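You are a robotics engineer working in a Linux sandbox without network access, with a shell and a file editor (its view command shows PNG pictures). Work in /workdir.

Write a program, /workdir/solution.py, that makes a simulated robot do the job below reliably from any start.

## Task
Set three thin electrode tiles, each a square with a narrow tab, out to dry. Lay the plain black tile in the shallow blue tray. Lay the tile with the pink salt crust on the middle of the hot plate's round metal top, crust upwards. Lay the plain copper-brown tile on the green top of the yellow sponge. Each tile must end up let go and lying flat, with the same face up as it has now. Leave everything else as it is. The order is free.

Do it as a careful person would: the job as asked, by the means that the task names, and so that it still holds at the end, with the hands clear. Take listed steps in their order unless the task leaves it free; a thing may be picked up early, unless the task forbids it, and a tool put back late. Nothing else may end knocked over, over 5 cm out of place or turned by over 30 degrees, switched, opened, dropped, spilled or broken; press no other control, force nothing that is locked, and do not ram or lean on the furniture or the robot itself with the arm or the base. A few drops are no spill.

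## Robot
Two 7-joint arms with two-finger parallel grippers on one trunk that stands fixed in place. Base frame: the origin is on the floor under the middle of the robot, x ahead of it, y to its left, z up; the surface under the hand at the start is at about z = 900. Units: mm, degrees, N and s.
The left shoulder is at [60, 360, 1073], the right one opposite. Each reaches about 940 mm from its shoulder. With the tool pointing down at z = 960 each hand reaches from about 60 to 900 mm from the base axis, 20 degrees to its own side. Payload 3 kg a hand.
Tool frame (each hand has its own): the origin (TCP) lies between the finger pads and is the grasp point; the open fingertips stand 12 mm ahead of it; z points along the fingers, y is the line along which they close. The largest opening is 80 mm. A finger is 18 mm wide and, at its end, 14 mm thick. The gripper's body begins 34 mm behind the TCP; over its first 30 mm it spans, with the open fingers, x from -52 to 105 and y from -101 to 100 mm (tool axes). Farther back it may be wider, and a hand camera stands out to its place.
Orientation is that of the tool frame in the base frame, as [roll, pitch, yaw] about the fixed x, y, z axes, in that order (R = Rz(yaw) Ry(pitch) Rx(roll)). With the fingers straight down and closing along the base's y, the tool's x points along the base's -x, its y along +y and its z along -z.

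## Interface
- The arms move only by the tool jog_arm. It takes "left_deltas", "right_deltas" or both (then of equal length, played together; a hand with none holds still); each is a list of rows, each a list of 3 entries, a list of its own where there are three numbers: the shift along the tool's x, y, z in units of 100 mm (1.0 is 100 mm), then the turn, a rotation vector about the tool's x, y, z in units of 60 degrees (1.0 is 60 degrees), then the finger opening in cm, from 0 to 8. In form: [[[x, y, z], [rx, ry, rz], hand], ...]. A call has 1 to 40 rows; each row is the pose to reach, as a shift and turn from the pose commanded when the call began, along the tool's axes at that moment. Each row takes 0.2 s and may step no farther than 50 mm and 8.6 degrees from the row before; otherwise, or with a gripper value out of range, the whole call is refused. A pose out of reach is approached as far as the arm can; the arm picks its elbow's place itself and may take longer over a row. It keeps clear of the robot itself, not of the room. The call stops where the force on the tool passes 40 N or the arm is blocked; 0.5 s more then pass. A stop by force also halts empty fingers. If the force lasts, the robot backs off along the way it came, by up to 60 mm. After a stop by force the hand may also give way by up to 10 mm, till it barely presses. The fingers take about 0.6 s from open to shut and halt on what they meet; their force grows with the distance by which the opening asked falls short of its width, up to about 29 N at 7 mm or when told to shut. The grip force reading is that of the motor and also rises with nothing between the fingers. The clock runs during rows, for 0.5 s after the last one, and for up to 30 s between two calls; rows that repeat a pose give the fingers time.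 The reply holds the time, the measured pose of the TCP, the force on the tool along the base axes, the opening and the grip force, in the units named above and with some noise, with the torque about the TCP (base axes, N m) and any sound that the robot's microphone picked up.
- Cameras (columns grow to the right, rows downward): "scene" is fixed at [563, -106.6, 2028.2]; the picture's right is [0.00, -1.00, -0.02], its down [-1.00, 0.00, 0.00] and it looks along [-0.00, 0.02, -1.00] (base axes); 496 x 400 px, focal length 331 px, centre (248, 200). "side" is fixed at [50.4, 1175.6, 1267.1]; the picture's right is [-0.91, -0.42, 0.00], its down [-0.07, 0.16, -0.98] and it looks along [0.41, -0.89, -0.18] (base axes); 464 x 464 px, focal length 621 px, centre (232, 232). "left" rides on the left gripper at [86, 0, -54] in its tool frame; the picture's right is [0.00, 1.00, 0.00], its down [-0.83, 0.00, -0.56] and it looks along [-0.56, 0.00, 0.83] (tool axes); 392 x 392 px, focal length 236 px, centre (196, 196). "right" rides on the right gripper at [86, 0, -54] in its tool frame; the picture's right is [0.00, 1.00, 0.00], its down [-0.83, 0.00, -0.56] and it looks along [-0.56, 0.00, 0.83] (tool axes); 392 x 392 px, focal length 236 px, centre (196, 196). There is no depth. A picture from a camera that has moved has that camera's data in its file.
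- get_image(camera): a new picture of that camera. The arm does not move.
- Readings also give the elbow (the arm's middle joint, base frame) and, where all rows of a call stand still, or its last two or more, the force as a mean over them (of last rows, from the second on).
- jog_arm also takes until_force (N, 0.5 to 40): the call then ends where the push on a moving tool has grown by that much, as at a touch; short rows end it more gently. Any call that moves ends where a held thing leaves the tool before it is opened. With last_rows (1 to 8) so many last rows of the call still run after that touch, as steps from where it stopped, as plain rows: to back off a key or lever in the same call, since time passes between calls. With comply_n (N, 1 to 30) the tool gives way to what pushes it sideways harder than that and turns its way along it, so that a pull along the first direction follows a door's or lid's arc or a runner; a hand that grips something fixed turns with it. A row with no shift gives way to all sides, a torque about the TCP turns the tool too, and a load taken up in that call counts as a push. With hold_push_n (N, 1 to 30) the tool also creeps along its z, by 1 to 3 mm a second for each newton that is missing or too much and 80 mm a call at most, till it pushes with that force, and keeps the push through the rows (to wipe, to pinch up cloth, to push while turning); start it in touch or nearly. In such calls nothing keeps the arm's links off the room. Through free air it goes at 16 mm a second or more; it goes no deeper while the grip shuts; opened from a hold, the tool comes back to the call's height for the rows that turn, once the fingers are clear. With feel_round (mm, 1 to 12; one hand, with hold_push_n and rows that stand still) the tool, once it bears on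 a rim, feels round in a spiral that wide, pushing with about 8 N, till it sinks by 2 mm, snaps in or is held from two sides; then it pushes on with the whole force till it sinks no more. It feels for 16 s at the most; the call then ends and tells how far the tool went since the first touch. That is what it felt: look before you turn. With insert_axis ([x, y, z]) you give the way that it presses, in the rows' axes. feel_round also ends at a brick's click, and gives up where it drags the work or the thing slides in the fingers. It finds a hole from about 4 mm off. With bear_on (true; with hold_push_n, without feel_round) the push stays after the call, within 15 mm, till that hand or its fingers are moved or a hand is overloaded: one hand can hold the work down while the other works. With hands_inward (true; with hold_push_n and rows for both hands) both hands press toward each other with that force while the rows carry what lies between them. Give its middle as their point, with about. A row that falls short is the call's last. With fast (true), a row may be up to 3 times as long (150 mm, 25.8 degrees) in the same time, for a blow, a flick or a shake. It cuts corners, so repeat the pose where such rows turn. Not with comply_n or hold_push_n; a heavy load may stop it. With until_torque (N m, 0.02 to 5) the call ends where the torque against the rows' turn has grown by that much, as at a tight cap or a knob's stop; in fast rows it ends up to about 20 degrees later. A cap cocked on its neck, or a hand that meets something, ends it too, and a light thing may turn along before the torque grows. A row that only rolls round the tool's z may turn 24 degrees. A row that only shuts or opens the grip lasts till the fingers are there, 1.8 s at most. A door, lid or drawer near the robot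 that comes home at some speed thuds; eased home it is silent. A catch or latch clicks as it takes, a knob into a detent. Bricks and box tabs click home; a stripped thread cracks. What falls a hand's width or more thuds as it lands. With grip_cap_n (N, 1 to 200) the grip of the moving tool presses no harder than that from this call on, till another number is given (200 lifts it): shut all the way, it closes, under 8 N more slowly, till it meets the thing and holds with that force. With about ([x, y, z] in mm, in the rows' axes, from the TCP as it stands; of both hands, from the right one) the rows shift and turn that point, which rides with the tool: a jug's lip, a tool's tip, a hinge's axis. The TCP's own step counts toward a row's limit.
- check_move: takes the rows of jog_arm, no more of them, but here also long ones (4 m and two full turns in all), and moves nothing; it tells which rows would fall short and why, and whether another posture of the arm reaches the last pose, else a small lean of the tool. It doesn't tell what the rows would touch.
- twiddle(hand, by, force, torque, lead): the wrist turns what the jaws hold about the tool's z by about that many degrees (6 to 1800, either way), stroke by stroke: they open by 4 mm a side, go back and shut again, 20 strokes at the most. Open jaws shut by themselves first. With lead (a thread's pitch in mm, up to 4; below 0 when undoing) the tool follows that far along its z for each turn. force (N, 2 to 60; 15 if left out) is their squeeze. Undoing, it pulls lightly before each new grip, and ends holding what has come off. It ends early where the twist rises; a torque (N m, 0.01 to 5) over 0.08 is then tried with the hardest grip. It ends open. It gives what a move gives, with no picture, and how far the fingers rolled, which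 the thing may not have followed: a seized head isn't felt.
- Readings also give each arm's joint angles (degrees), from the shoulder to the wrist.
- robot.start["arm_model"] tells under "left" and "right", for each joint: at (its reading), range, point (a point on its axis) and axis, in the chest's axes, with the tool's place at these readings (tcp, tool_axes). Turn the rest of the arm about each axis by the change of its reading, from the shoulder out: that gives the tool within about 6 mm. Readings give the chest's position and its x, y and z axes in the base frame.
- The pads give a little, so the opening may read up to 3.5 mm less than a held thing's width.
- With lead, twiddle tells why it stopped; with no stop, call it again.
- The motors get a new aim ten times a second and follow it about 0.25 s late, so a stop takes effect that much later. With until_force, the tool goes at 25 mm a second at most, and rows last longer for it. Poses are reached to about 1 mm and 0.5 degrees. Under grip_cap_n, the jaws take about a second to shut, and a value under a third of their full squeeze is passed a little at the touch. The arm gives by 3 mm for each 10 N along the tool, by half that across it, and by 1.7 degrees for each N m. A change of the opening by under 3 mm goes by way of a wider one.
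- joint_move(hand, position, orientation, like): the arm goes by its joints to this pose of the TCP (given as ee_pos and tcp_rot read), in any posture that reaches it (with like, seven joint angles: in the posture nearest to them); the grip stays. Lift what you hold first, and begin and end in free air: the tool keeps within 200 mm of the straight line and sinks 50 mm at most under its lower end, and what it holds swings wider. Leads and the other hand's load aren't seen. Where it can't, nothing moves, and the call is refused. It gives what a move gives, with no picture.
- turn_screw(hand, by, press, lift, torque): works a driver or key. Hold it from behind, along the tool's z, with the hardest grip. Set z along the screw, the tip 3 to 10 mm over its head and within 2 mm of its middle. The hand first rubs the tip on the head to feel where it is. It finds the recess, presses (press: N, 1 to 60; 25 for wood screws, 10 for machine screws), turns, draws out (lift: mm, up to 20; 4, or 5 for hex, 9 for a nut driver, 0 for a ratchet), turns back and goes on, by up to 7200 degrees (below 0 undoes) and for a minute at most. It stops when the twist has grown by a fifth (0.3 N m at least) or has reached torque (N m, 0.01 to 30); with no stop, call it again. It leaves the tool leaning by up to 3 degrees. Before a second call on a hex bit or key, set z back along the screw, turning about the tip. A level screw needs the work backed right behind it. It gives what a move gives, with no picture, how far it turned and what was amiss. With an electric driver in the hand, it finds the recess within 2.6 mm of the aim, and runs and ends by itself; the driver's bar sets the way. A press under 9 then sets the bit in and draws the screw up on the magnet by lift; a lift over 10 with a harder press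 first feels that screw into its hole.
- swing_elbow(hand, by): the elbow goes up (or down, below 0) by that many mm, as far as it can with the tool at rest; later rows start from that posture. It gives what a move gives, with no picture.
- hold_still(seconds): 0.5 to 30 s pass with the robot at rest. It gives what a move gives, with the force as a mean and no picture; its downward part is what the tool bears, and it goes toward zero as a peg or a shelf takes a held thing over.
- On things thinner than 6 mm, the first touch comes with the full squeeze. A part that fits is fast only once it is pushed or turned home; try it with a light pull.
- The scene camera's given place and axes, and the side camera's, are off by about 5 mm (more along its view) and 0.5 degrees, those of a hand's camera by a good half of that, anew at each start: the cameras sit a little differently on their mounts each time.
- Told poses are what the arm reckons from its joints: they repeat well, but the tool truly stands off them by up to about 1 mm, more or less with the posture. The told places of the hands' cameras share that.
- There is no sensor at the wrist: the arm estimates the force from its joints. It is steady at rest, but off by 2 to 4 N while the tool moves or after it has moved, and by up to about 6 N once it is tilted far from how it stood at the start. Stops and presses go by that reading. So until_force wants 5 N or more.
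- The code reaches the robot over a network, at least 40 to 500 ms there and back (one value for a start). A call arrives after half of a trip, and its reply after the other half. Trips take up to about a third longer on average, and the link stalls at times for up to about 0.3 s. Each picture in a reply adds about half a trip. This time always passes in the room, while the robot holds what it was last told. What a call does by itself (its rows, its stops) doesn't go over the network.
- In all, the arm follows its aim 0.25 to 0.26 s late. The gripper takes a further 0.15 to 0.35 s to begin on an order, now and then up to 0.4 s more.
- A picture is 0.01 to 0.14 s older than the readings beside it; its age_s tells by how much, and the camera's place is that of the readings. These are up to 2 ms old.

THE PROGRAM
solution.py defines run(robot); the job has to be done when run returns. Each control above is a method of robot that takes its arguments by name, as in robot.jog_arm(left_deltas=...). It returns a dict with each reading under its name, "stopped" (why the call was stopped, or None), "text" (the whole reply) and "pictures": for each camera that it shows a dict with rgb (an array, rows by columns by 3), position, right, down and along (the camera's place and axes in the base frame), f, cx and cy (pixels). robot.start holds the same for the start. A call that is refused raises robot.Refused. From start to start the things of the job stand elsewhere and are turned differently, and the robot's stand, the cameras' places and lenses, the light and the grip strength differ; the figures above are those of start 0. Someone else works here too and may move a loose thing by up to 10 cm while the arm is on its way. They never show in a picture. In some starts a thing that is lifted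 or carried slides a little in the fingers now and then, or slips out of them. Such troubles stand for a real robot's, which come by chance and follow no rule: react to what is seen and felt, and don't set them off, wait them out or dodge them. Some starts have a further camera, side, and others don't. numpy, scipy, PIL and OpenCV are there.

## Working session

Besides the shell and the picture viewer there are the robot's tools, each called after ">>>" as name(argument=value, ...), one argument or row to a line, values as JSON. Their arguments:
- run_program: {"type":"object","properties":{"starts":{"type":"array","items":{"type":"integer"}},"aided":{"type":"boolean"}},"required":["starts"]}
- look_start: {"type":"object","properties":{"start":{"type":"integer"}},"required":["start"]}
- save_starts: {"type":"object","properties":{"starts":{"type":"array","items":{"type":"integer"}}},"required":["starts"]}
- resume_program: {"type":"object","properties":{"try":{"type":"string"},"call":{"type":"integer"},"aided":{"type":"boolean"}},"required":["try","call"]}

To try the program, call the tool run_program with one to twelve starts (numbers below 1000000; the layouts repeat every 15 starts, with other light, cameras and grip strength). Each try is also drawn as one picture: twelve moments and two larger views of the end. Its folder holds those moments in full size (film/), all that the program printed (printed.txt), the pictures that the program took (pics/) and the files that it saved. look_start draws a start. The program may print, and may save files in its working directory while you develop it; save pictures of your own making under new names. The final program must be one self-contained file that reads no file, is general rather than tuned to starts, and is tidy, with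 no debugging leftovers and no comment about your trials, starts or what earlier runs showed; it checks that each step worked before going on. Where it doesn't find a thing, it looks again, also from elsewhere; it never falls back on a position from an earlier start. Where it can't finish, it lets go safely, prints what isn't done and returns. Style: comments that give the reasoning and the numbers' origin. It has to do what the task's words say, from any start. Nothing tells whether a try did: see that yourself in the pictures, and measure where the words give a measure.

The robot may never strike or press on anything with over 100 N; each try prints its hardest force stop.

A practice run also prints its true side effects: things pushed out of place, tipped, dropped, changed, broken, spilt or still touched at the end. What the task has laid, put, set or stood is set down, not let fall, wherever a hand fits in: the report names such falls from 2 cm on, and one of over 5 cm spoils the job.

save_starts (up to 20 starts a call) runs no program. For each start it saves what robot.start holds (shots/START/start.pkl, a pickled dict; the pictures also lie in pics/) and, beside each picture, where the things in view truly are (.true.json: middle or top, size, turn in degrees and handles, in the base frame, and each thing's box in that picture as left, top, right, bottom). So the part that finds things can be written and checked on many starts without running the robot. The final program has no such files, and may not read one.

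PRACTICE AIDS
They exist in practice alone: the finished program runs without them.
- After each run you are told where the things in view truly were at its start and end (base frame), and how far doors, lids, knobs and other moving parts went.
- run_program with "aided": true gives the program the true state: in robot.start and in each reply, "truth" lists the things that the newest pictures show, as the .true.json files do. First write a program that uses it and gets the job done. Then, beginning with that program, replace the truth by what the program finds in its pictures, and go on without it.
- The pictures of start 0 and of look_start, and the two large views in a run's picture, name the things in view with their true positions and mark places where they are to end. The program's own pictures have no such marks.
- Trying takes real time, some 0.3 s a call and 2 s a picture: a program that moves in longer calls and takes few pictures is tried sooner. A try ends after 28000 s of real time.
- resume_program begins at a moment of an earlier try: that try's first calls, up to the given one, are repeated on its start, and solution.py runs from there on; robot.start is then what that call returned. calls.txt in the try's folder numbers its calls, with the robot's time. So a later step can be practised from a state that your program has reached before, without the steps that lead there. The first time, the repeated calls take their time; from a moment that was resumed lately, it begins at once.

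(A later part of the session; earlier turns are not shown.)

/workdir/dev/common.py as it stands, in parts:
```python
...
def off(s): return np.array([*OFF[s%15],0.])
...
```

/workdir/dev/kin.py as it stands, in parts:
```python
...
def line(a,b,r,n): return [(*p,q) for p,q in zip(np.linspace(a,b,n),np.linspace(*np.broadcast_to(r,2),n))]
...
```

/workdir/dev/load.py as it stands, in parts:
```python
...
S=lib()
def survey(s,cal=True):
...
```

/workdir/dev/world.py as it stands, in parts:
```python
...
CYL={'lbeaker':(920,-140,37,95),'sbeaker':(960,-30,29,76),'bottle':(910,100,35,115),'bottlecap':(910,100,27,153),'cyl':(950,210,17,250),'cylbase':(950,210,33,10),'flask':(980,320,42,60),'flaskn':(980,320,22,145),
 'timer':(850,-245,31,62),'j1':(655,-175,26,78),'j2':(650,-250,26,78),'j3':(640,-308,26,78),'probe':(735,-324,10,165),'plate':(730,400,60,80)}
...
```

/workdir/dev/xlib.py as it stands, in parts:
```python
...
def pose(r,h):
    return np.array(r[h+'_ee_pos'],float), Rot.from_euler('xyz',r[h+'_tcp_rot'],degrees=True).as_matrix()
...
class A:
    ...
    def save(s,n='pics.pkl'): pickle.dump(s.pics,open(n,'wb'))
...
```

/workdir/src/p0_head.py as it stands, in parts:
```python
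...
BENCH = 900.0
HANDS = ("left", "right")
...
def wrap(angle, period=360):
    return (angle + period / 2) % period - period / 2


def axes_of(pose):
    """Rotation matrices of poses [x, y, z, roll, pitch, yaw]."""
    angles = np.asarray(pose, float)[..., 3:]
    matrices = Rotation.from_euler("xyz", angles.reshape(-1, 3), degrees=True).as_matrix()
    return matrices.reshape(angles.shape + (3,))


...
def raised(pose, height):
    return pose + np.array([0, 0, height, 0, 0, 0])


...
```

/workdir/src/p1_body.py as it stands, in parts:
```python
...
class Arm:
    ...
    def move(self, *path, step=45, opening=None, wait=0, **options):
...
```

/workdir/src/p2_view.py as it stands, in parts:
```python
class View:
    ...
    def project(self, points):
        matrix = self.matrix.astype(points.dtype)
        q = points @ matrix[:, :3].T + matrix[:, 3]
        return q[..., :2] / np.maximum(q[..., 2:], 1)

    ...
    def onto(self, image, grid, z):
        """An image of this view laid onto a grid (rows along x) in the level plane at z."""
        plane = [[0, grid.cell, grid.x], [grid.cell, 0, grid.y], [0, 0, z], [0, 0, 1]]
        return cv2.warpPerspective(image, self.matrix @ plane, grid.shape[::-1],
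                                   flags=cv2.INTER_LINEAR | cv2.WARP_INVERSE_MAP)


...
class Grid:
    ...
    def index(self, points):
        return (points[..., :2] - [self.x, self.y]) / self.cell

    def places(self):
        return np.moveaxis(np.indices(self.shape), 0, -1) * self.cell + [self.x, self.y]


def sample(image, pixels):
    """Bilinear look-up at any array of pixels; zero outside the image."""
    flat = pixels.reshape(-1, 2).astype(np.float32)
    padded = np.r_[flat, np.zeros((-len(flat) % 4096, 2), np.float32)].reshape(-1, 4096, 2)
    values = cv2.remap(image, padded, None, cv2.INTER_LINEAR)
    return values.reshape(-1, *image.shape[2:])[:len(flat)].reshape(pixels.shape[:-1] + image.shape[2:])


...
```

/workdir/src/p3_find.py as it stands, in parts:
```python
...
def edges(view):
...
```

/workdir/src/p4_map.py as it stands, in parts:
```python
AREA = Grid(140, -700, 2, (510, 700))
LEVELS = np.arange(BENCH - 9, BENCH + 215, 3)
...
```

View /tmp/a.png

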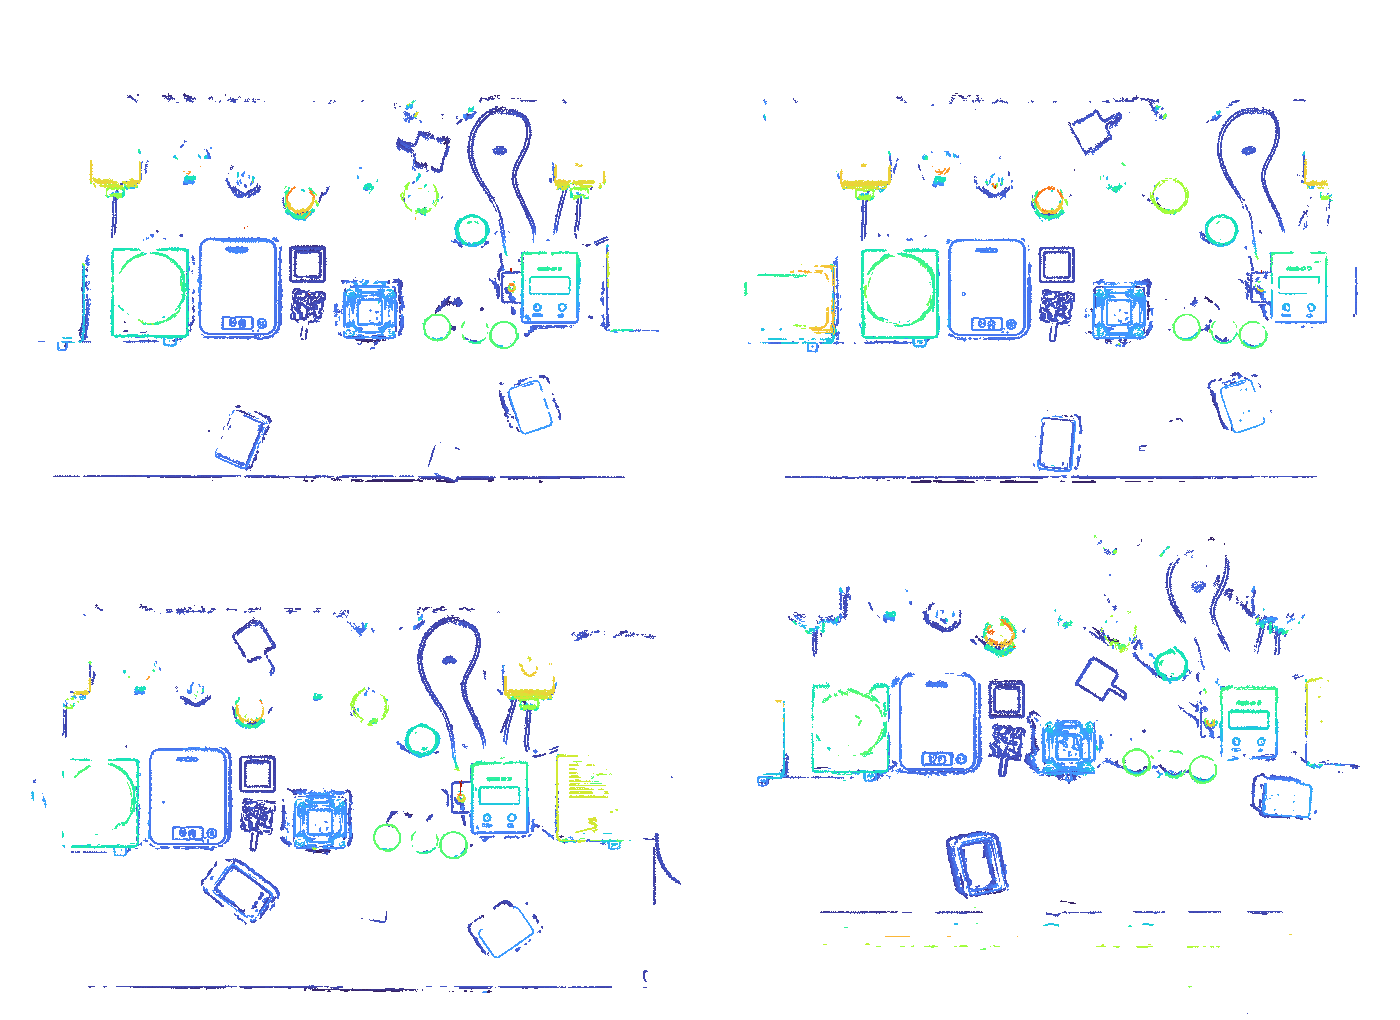

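```bash
cd /workdir/src; cat >> p4_map.py <<'E'


def tangents(view, centres, radius):
    """The two places where a view's sight grazes an upright cylinder (complex x + iy)."""
    towards = np.complex64(view.position[0] + 1j * view.position[1]) - centres
    distance = np.abs(towards) + np.float32(1e-3)
    share = np.minimum(radius / distance, 1)
    across = 1j * np.sqrt(1 - share ** 2)
    points = centres + radius * towards / distance * np.stack([share + across, share - across])
    return np.stack([points.real, points.imag], -1), distance > radius + 50


def side_votes(views, layers, centres, radius):
    total = 0
    for view, layer in zip(views, layers):
        points, aslant = tangents(view, centres, radius)
        total = total + sample(layer, AREA.index(points)[..., ::-1]) * aslant[..., None]
    return (total[..., 0] / (total[..., 1] + 3)).min(0)


def vessel_profile(views, centre):
    radii, total = np.arange(6, 46, 1.0), 0
    for view in views:
        points, aslant = tangents(view, centre, radii)
        points = np.stack(np.broadcast_arrays(points[..., 0], points[..., 1], LEVELS[:, None, None]), -1)
        layer = np.dstack([view.edges[..., 2], view.clear]).astype(np.float32)
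        total = total + sample(layer, view.project(points)) * aslant[..., None]
    return (total[..., 0] / (total[..., 1] + 2)).mean(1), total[..., 1].mean(1)


def vessels(views):
    layers = [sum(view.onto(np.dstack([view.edges[..., 2], view.clear]).astype(np.float32), AREA, z)
                  for z in BENCH + np.arange(18, 63, 5)) / 9 for view in views]
    centres = np.complex64(AREA.places()[::2, ::2] @ [1, 1j])
    radii = np.float32(np.arange(12, 42, 3))
    votes = np.array([side_votes(views, layers, centres, r) for r in radii])
    peaks = np.argwhere((votes == ndimage.maximum_filter(votes, 3)) & (votes > 0.18))
    nearby = np.array(list(product(np.arange(-4, 5), repeat=3)))
    trials = (centres[tuple(peaks[:, 1:].T)][:, None] + nearby[:, :2] @ [1, 1j],
              radii[peaks[:, 0]][:, None] + nearby[:, 2] / 2)
    votes = np.array([side_votes(views, layers, c, r) for c, r in zip(*trials)])
    centres, radii = (t[np.arange(len(peaks)), votes.argmax(1)] for t in trials)
    found = []
    while len(centres):
        votes = side_votes(views, layers, centres, radii)
        best = votes.argmax()
        if votes[best] < 0.15:
            break
        centre, radius = centres[best], radii[best]
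        found.append((centre, radius, votes[best]))
        for view, layer in zip(views, layers):
            for point in tangents(view, centre, radius)[0]:
                ends = AREA.index(view.position[:2] + np.outer([0.6, 1.5], point - view.position[:2]))
                cv2.line(layer, *ends[:, ::-1].round().astype(int).tolist(), (0, 0), 5)
        apart = np.abs(centres - centre) > radius + radii - 3
        centres, radii = centres[apart], radii[apart]
    return found
E
cd ../dev; cat > c9.py <<'E'
from load import *
from world import CYL
rows=[]
for s in (1,6,14,0,11,7):
    st,V,sc=survey(s); t=time.time(); F=S.vessels(V); o=off(s); print(s,'%.0fs'%(time.time()-t)); prof=[]; txt=''
    for c,r,v in F:
        x,y=c.real-o[0],c.imag-o[1]; k=min(CYL,key=lambda k:np.hypot(CYL[k][0]-x,CYL[k][1]-y)); d=(x-CYL[k][0],y-CYL[k][1]); ok=np.hypot(*d)<15
        txt+=' %.2f %s(%d,%d r%.0f);'%(v,k if ok else '?',*(d if ok else (x,y)),r)
        Q,n=S.vessel_profile(V,c); im=cv2.resize(cv2.applyColorMap(np.uint8(np.clip(Q[::-1]*400,0,255)),cv2.COLORMAP_TURBO)[...,::-1],(90,225)); cv2.putText(im,k if ok else '?',(2,12),0,.4,(255,255,255)); prof.append(im)
    print(txt); im=np.hstack((prof+[prof[0]*0]*17)[:17])
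    for z in(62,76,95,153): im[214-z,::5]=255
    rows.append(im)
    tot=sum(v.onto(np.dstack([v.edges[...,0],v.clear]).astype('f4'),S.AREA,900) for v in V); p=(tot[...,0]/(tot[...,1]+2))[:,150:550].mean(1)
    from scipy.signal import find_peaks
    i,_=find_peaks(p,distance=8); i=i[np.argsort(-p[i])[:6]]; print('   lines',[(int(140+2*j-o[0]),round(float(p[j]),2)) for j in i])
save(np.vstack(rows))
E
python c9.py
```

```text
1 4s
 0.66 timer(-1,-1 r30); 0.63 lbeaker(-3,-4 r33); 0.57 bottle(0,-1 r35); 0.50 cyl(3,-1 r14); 0.49 ?(983,427 r16); 0.44 ?(957,-476 r36); 0.42 ?(974,-419 r14); 0.42 probe(-3,1 r10); 0.40 j1(0,0 r23); 0.39 j2(-1,0 r24); 0.37 ?(331,-337 r27); 0.37 ?(1193,-198 r10); 0.35 ?(963,505 r16); 0.35 ?(507,-360 r41); 0.33 ?(1115,-108 r10); 0.33 ?(628,358 r12); 0.33 ?(684,-33 r34); 0.32 sbeaker(-1,0 r25); 0.32 ?(807,509 r35); 0.32 j3(-1,0 r23); 0.31 flask(3,-4 r36); 0.31 ?(838,-491 r32); 0.30 ?(739,-420 r18); 0.29 ?(321,-426 r41); 0.29 ?(1014,482 r40); 0.28 ?(811,311 r10); 0.27 ?(653,174 r18); 0.27 ?(618,577 r12); 0.27 ?(383,-193 r28); 0.27 ?(319,309 r41); 0.25 ?(344,-267 r13); 0.25 ?(644,-632 r14); 0.24 ?(1276,-374 r26); 0.24 ?(945,438 r12); 0.24 ?(1144,-158 r15); 0.24 ?(656,-536 r16); 0.23 ?(344,485 r13); 0.23 ?(814,-334 r16); 0.23 ?(320,126 r40); 0.22 ?(643,658 r17); 0.22 ?(1110,-250 r10); 0.22 ?(782,-678 r10); 0.22 ?(659,275 r21); 0.22 ?(765,-649 r13); 0.22 ?(320,-103 r41); 0.21 ?(701,-366 r20); 0.21 ?(683,464 r10); 0.21 ?(340,-519 r21); 0.21 ?(1112,689 r12); 0.21 ?(336,237 r24); 0.20 ?(695,-671 r16); 0.18 ?(1236,-184 r10); 0.18 ?(654,211 r16); 0.17 ?(774,73 r30); 0.17 ?(658,343 r21); 0.16 ?(646,-78 r14); 0.16 ?(1089,-237 r10); 0.16 ?(870,-438 r26); 0.16 ?(311,-283 r21);
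   lines [(354, 0.73), (1110, 0.59), (636, 0.26), (838, 0.22), (818, 0.1), (616, 0.09)]
6 4s
 0.58 lbeaker(-3,1 r34); 0.57 probe(0,1 r11); 0.56 cyl(-2,0 r14); 0.55 timer(-1,2 r30); 0.52 bottle(-4,0 r36); 0.46 ?(625,359 r10); 0.42 j1(-1,1 r23); 0.40 ?(681,-41 r40); 0.39 ?(946,486 r30); 0.39 j2(0,1 r24); 0.38 sbeaker(-8,-1 r22); 0.38 ?(1116,-112 r10); 0.38 ?(991,-434 r25); 0.35 flask(-1,-1 r34); 0.35 ?(339,-226 r20); 0.33 ?(966,426 r10); 0.33 ?(1091,-127 r10); 0.30 ?(1087,665 r10); 0.29 ?(332,446 r28); 0.29 ?(966,-375 r41); 0.28 ?(323,-313 r38); 0.28 ?(614,574 r10); 0.28 ?(508,-278 r38); 0.27 ?(951,-482 r26); 0.27 ?(423,84 r39); 0.26 ?(744,-30 r10); 0.25 ?(302,-246 r13); 0.24 ?(700,-374 r41); 0.24 ?(321,-128 r40); 0.24 ?(361,101 r11); 0.24 j3(-1,-1 r24); 0.24 ?(439,-148 r29); 0.24 ?(876,473 r10); 0.23 ?(657,168 r16); 0.23 ?(322,-414 r40); 0.23 ?(319,-29 r38); 0.22 ?(321,330 r40); 0.22 ?(840,-468 r32); 0.21 ?(1297,-313 r17); 0.21 ?(321,614 r40); 0.21 ?(316,219 r41); 0.21 ?(914,688 r20); 0.21 ?(657,-545 r14); 0.20 ?(1229,-171 r10); 0.20 ?(645,-4 r13); 0.19 ?(1134,-258 r26); 0.19 ?(325,510 r35); 0.19 ?(773,700 r12); 0.17 ?(994,406 r16); 0.16 ?(334,392 r26); 0.16 ?(1200,-248 r28); 0.15 ?(766,76 r40);
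   lines [(354, 0.75), (1110, 0.52), (636, 0.3), (838, 0.22), (818, 0.1), (614, 0.09)]
14 4s
 0.66 timer(-2,0 r30); 0.57 lbeaker(-2,-2 r34); 0.54 cyl(2,-1 r14); 0.49 bottle(-1,-1 r35); 0.42 ?(953,-477 r35); 0.42 ?(986,442 r26); 0.41 probe(-2,0 r10); 0.42 j1(-1,0 r23); 0.39 ?(1179,-184 r14); 0.37 ?(641,-630 r11); 0.37 sbeaker(-8,-3 r22); 0.36 ?(962,-417 r11); 0.36 ?(335,191 r24); 0.36 ?(328,-445 r32); 0.35 ?(854,-495 r40); 0.35 ?(932,448 r26); 0.34 j2(0,0 r24); 0.33 flask(1,-4 r32); 0.32 ?(628,358 r12); 0.32 ?(680,-46 r40); 0.31 ?(646,-538 r10); 0.30 ?(1166,-152 r10); 0.30 ?(316,249 r20); 0.29 ?(470,-443 r20); 0.27 ?(785,-431 r30); 0.27 ?(901,-383 r31); 0.25 ?(656,179 r16); 0.24 ?(750,-666 r18); 0.24 ?(341,-388 r18); 0.24 ?(663,-647 r20); 0.24 ?(1106,-110 r10); 0.23 ?(339,-585 r12); 0.23 ?(320,-217 r38); 0.23 ?(650,-773 r10); 0.22 ?(691,-385 r31); 0.22 ?(325,410 r38); 0.22 ?(320,-327 r38); 0.22 ?(1128,-218 r35); 0.21 ?(319,33 r40); 0.21 ?(796,568 r10); 0.21 ?(766,-700 r15); 0.21 ?(775,86 r31); 0.20 ?(636,568 r12); 0.20 ?(1190,-360 r14); 0.19 j3(-3,-2 r24); 0.19 ?(346,275 r14); 0.19 ?(327,-144 r28); 0.18 ?(719,-308 r11); 0.17 ?(347,-499 r15); 0.17 ?(782,-335 r24); 0.16 ?(1194,-168 r10); 0.15 ?(1283,-300 r37);
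   lines [(354, 0.75), (1108, 0.59), (636, 0.22), (838, 0.17), (818, 0.16), (746, 0.12)]
0 4s
 0.61 bottle(-5,-1 r34); 0.58 lbeaker(-3,-1 r32); 0.49 ?(979,432 r22); 0.49 probe(3,-2 r10); 0.45 ?(933,-437 r24); 0.44 timer(-3,2 r30); 0.42 j1(-1,1 r22); 0.40 ?(1112,-103 r10); 0.38 cyl(-1,-1 r14); 0.37 ?(961,494 r26); 0.36 ?(674,-45 r41); 0.36 j3(0,2 r22); 0.36 ?(924,441 r25); 0.35 ?(184,-328 r16); 0.35 ?(986,-431 r24); 0.34 ?(285,-227 r10); 0.32 ?(655,-534 r14); 0.32 j2(0,1 r23); 0.32 ?(326,-130 r34); 0.31 ?(378,128 r20); 0.31 ?(317,48 r23); 0.31 ?(290,226 r10); 0.30 ?(180,342 r26); 0.29 flask(-6,-2 r32); 0.28 ?(315,-40 r22); 0.28 ?(653,174 r16); 0.28 ?(754,312 r10); 0.28 ?(777,-336 r13); 0.27 ?(823,558 r14); 0.26 sbeaker(-5,3 r26); 0.26 ?(582,-429 r31); 0.26 ?(976,-511 r10); 0.26 ?(188,-260 r11); 0.26 ?(1144,433 r20); 0.26 ?(315,-451 r12); 0.25 ?(149,-377 r10); 0.25 ?(1081,-181 r41); 0.25 ?(329,342 r34); 0.25 ?(321,-299 r28); 0.25 ?(672,-484 r28); 0.24 ?(627,360 r10); 0.24 ?(311,293 r18); 0.23 ?(653,230 r20); 0.22 ?(809,-519 r10); 0.22 ?(764,-484 r26); 0.22 ?(172,-485 r11); 0.22 ?(912,684 r22); 0.21 ?(1140,313 r28); 0.21 ?(158,-340 r12); 0.21 ?(295,-188 r13); 0.21 ?(312,453 r22); 0.21 ?(188,244 r16); 0.20 ?(342,619 r20); 0.20 ?(311,113 r18); 0.20 ?(632,692 r10); 0.19 ?(642,-613 r12); 0.19 ?(626,446 r14); 0.19 ?(316,160 r20); 0.19 ?(280,1 r18); 0.18 ?(213,358 r13); 0.18 ?(239,-367 r38); 0.17 ?(1150,-253 r41); 0.16 ?(1155,-88 r22); 0.19 ?(1128,-139 r10); 0.15 ?(666,469 r28);
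   lines [(354, 0.71), (1110, 0.47), (192, 0.38), (302, 0.35), (640, 0.35), (240, 0.34)]
11 4s
 0.60 bottle(-1,1 r34); 0.54 timer(1,0 r30); 0.51 lbeaker(1,-2 r32); 0.51 ?(978,435 r23); 0.49 probe(1,0 r11); 0.44 ?(340,179 r10); 0.42 ?(930,446 r28); 0.41 ?(680,-43 r41); 0.39 ?(341,-277 r10); 0.39 cyl(0,2 r14); 0.39 ?(959,-480 r30); 0.39 ?(1173,-180 r10); 0.38 ?(962,510 r14); 0.37 j1(1,-1 r22); 0.36 ?(976,-420 r16); 0.34 ?(341,-70 r10); 0.34 ?(850,-487 r41); 0.34 ?(338,238 r11); 0.33 sbeaker(-3,0 r24); 0.31 j2(1,0 r23); 0.31 ?(624,364 r10); 0.30 ?(232,-380 r22); 0.30 ?(1110,-107 r14); 0.30 ?(789,312 r10); 0.29 ?(230,249 r26); 0.30 ?(210,307 r19); 0.28 ?(562,-457 r32); 0.26 ?(339,374 r10); 0.26 ?(646,-641 r15); 0.26 ?(339,-14 r10); 0.26 ?(338,438 r10); 0.25 ?(1016,-476 r28); 0.25 flask(-2,-2 r34); 0.25 ?(567,86 r41); 0.25 ?(686,-437 r23); 0.25 j3(0,0 r22); 0.24 ?(655,214 r15); 0.24 ?(341,-106 r10); 0.23 ?(1139,-230 r41); 0.23 ?(336,-738 r10); 0.23 ?(340,130 r10); 0.22 ?(231,-333 r22); 0.22 ?(705,468 r10); 0.22 ?(655,-532 r16); 0.21 ?(339,-331 r10); 0.21 ?(218,179 r36); 0.20 ?(236,-535 r11); 0.20 ?(217,-172 r38); 0.20 ?(1017,447 r13); 0.19 ?(658,599 r36); 0.19 ?(337,-202 r10); 0.17 ?(263,-286 r12); 0.17 ?(294,44 r41); 0.17 ?(338,80 r10); 0.16 ?(931,-437 r22); 0.16 ?(271,278 r24); 0.15 ?(1210,-218 r33); 0.15 ?(338,523 r10);
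   lines [(354, 0.75), (1110, 0.51), (242, 0.38), (290, 0.32), (336, 0.3), (308, 0.29)]
7 4s
 0.63 bottle(-2,0 r34); 0.57 probe(0,0 r10); 0.55 lbeaker(1,-2 r33); 0.52 timer(-1,-1 r30); 0.52 cyl(1,-1 r14); 0.51 ?(982,430 r18); 0.46 ?(960,489 r32); 0.42 ?(680,-44 r41); 0.42 ?(979,-429 r25); 0.41 j1(0,0 r23); 0.39 ?(341,-277 r10); 0.39 ?(342,176 r10); 0.39 ?(848,-489 r40); 0.37 sbeaker(-2,-2 r24); 0.36 ?(627,362 r11); 0.36 ?(342,-71 r10); 0.36 ?(1177,-182 r10); 0.34 flask(1,-1 r33); 0.34 ?(932,-437 r26); 0.36 ?(969,-506 r10); 0.32 ?(881,-388 r34); 0.32 ?(438,-452 r35); 0.31 j3(-2,-2 r22); 0.31 ?(923,443 r24); 0.31 ?(234,295 r26); 0.30 ?(411,12 r41); 0.29 ?(778,310 r12); 0.28 ?(850,-302 r10); 0.28 ?(341,238 r10); 0.27 ?(1152,-124 r10); 0.27 ?(652,-535 r13); 0.26 ?(338,346 r10); 0.25 ?(375,81 r29); 0.25 ?(645,-641 r16); 0.25 ?(260,-403 r12); 0.24 ?(237,197 r20); 0.23 ?(657,214 r15); 0.23 j2(0,0 r22); 0.23 ?(337,-732 r11); 0.23 ?(684,-437 r24); 0.22 ?(240,-317 r14); 0.21 ?(340,-326 r10); 0.21 ?(1141,-225 r38); 0.25 ?(1120,-112 r22); 0.20 ?(999,514 r10); 0.19 ?(325,-233 r26); 0.19 ?(330,-458 r16); 0.19 ?(198,-429 r10); 0.19 ?(342,-105 r10); 0.18 ?(315,483 r35); 0.17 ?(776,-484 r30); 0.17 ?(767,-321 r18); 0.16 ?(338,131 r12); 0.16 ?(294,39 r41); 0.15 ?(984,250 r38); 0.15 ?(693,-382 r32); 0.15 ?(343,-46 r10); 0.15 ?(1201,-102 r38);
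   lines [(354, 0.74), (1110, 0.53), (244, 0.37), (338, 0.31), (290, 0.3), (308, 0.29)]
```

View /tmp/a.png

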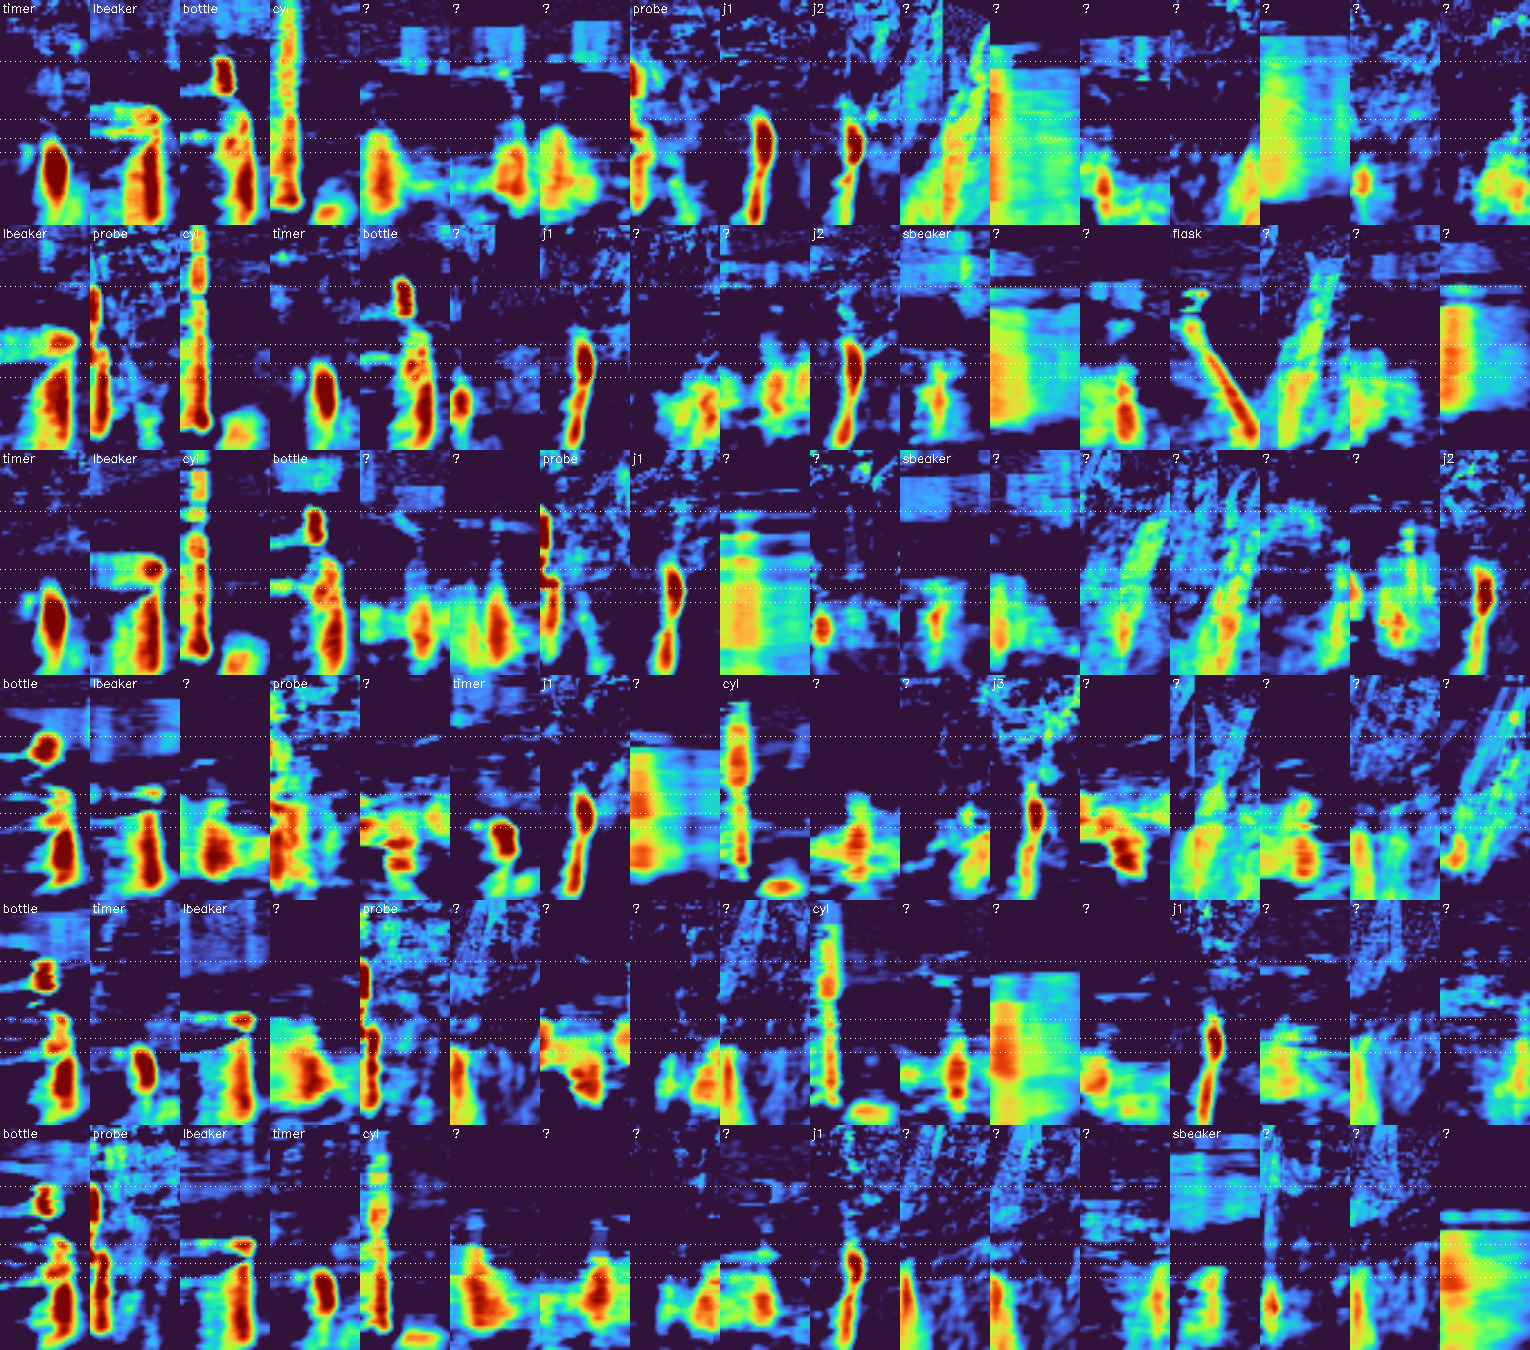

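```bash
cd /workdir/src; cat > t_phys.py <<'E'

L=open('log.txt','w')
def log(*a): print(*a,file=L,flush=True)
def run(robot):
    arms={h:Arm(robot,h) for h in HANDS}
    def tr(n,h):
        for c in (h,'scene','side'):
            for t in robot.get_image(camera=c)['truth']:
                if n in t['name'] and 'goal' not in t['name']:
                    y=t['yaw']-(0 if 'tray' in n else 90); k=0 if 'tray' in n else 18.5
                    return np.array([t['centre'][0]-k*np.cos(np.radians(y)),t['centre'][1]-k*np.sin(np.radians(y)),t['centre'][2],t['tilt'],0,y])
    a=arms['right']; h='right'; arms['left'].move(np.array([330,520,1150,180,0,180.]))
    def drag(a,n,gap,d,turn,mode,pitch=0,roll=0,off=0,step=15):
        h=a.hand; t=tr(n,h); yaw=t[5]+90*round((180-turn/2-t[5])/90); p=np.array([t[0],t[1],0,180+roll,pitch,yaw]); R=axes_of(p)
        low=np.array([-9*np.sign(R[2,0].round(3)),-(gap/2+14)*np.sign(R[2,1].round(3)),12]); p[:3]=[t[0]+off,t[1],901]-R@low
        a.move(raised(p,60),opening=gap); a.move(raised(p,8),wait=1); t=tr(n,h)
        a.move(raised(p,-8),step=2,until_force=5); p0=a.pose.copy()
        q=p0+[d[0],d[1],0,0,0,turn]
        if mode=='push': ok=a.move(p0,q,step=step,hold_push_n=6)
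        else: a.move(raised(p0,-2)); ok=a.move(a.pose+[d[0],d[1],0,0,0,turn],step=step)
        r=robot.hold_still(seconds=.5); z=a.pose[2]-p0[2]; u=tr(n,h); a.move(raised(a.pose,60))
        log(n,mode,'gap',gap,'pr',pitch,roll,'want',d,turn,'got',(u-t)[:2].round(),wrap(u[5]-t[5]),ok,a.stop,'F',r[h+'_ft_force'],'dz %.1f'%z)
    n='copper'; a.move(np.array([430,-120,1050,180,0,180.]))
    t=tr(n,h); drag(a,n,0,np.array([480,-150])-t[:2].round(),0,'push')
    drag(a,n,0,(0,0),60,'push'); drag(a,n,30,(0,0),60,'push'); drag(a,n,30,(0,0),-120,'pos'); drag(a,n,30,(0,100),90,'push');  drag(a,n,0,(0,-100),-90,'pos')
    drag(a,n,30,(0,150),0,'push',step=30)
    drag(a,n,80,(0,-60),0,'push',-20,20); drag(a,n,80,(0,-60),0,'pos',-20,20,20); drag(a,n,80,(0,50),30,'pos',0,20,20)
    a.move(np.array([330,-520,1150,180,0,180.])); a=arms['left']; a.move(np.array([500,200,1050,180,0,180.]))
    drag(a,'tray',30,(0,40),0,'push'); drag(a,'tray',30,(0,-40),30,'push')
    a.move(np.array([620,90,1050,180,0,180.])); drag(a,'salt',30,(-120,-30),0,'push'); drag(a,'salt',30,(0,-30),60,'push')
E
cat p0_head.py p1_body.py t_phys.py > ../solution.py
```

```text
(no output)
```

>>> run_program(
  starts=[5],
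  aided=true,
)

```text
start 5: the program ran to its end; ended at 141 s after 136 calls; force stops 0; side effects: none; picture: runs/012_start5/film.png
truly, at the start (base frame, mm): graphite electrode middle [798.0, -72.0, 901.0], turned -163.0 degrees; parts tray middle [492.0, 287.0, 911.0], turned -173.0 degrees; salt-crusted titanium electrode middle [677.0, 87.0, 900.0], turned -98.0 degrees; hot plate top [730.0, 400.0, 980.0], turned -90.0 degrees; copper electrode middle [422.0, -5.0, 900.0], turned -103.0 degrees; sponge middle [467.0, -444.0, 916.0]; yellow screw cap middle [655.0, -175.0, 971.0], turned -90.0 degrees; red screw cap middle [650.0, -250.0, 971.0], turned -90.0 degrees; white screw cap middle [640.0, -308.0, 971.0], turned -90.0 degrees; yellow buffer jar middle [655.0, -175.0, 937.0], turned -90.0 degrees; red buffer jar middle [650.0, -250.0, 937.0], turned -90.0 degrees; sample jar middle [640.0, -308.0, 937.0], turned -90.0 degrees; thumb nut middle [645.0, -80.0, 933.0], turned -90.0 degrees; meter probe middle [735.0, -324.0, 985.0], turned -90.0 degrees; tube fitting middle [685.0, -90.0, 912.0], turned -90.0 degrees; thumb nut middle [725.0, -80.0, 933.0], turned -90.0 degrees
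truly, at the end (base frame, mm): graphite electrode middle [798.0, -72.0, 901.0], turned -163.0 degrees; parts tray middle [492.0, 287.0, 911.0], turned -143.0 degrees; salt-crusted titanium electrode middle [581.0, 27.0, 900.0], turned -69.0 degrees; hot plate top [730.0, 400.0, 980.0], turned -90.0 degrees; copper electrode middle [451.0, -26.0, 900.0], turned -107.0 degrees; sponge middle [467.0, -444.0, 916.0]; thumb nut middle [645.0, 0.0, 933.0], turned -90.0 degrees; stained titanium electrode middle [666.0, -40.0, 922.0], turned -90.0 degrees; cell window frame middle [685.0, -40.0, 924.0], turned -90.0 degrees; thumb nut middle [645.0, -80.0, 933.0], turned -90.0 degrees; spare cell block middle [685.0, -40.0, 919.0], turned -90.0 degrees; thumb nut middle [725.0, 0.0, 933.0], turned -90.0 degrees; thumb nut middle [725.0, -80.0, 933.0], turned -90.0 degrees; red rubber gasket middle [780.0, 85.0, 901.0], turned -90.0 degrees; yellow screw cap middle [655.0, -175.0, 971.0], turned -90.0 degrees; yellow buffer jar middle [655.0, -175.0, 937.0], turned -90.0 degrees
truly, parts that move: bench scale tare button slides from 0 (shut) to 2 (open) mm: -0 at the start, -0 to -0 on the way, -0 at the end; current knob turns from 0 (shut) to 270 (open) degrees: 0 at the start, 0 to 0 on the way, 0 at the end; heat knob turns from 0 (shut) to 270 (open) degrees: 0 at the start, 0 to 0 on the way, 0 at the end; calibration key slides from 0 (shut) to 2 (open) mm: -0 at the start, -0 to -0 on the way, -0 at the end; second bench drawers bench drawer slides from 0 (shut) to 475 (open) mm: -0 at the start, -0 to -0 on the way, -0 at the end
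```

```bash
cd /workdir; cat runs/012_start5/log.txt
```

```text
copper push gap 0 pr 0 0 want [  40. -141.] 0 got [  40. -140.] 1.0 True None F [0.3, 3.7, 3.8] dz -0.3
copper push gap 0 pr 0 0 want (0, 0) 60 got [-2.  0.] 4.0 True None F [1.4, 1.0, 6.0] dz -0.2
copper push gap 30 pr 0 0 want (0, 0) 60 got [ 2. -0.] 53.0 True None F [2.7, 2.7, 5.3] dz -0.1
copper pos gap 30 pr 0 0 want (0, 0) -120 got [ 7. -5.] -95.0 True None F [1.3, 0.6, 4.0] dz -0.2
copper push gap 30 pr 0 0 want (0, 100) 90 got [  0. 101.] 89.0 True None F [1.9, -0.3, 7.4] dz 0.0
copper pos gap 0 pr 0 0 want (0, -100) -90 got [  0. -99.] -85.0 True None F [1.7, 2.6, 3.3] dz -0.2
copper push gap 30 pr 0 0 want (0, 150) 0 got [  0. 150.] 0.0 True None F [2.5, 0.5, 6.4] dz 0.0
copper push gap 80 pr -20 20 want (0, -60) 0 got [ -0. -23.] -1.0 True None F [0.7, 2.7, 1.1] dz 5.8
copper pos gap 80 pr -20 20 want (0, -60) 0 got [  0. -59.] 0.0 True None F [0.4, 2.3, 6.7] dz -0.7
copper pos gap 80 pr 0 20 want (0, 50) 30 got [-18.  53.] 30.0 True None F [3.0, 0.2, 4.4] dz -0.6
tray push gap 30 pr 0 0 want (0, 40) 0 got [ 0. 39.] 0.0 True None F [0.6, -2.6, 5.4] dz -0.1
tray push gap 30 pr 0 0 want (0, -40) 30 got [  0. -39.] 30.0 True None F [-0.2, 0.9, 6.6] dz 0.0
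salt push gap 30 pr 0 0 want (-120, -30) 0 got [-93. -24.] 0.0 True None F [2.5, 0.8, 5.3] dz -0.2
salt push gap 30 pr 0 0 want (0, -30) 60 got [ -2. -27.] 29.0 True None F [1.1, 2.0, 8.3] dz -0.4
```

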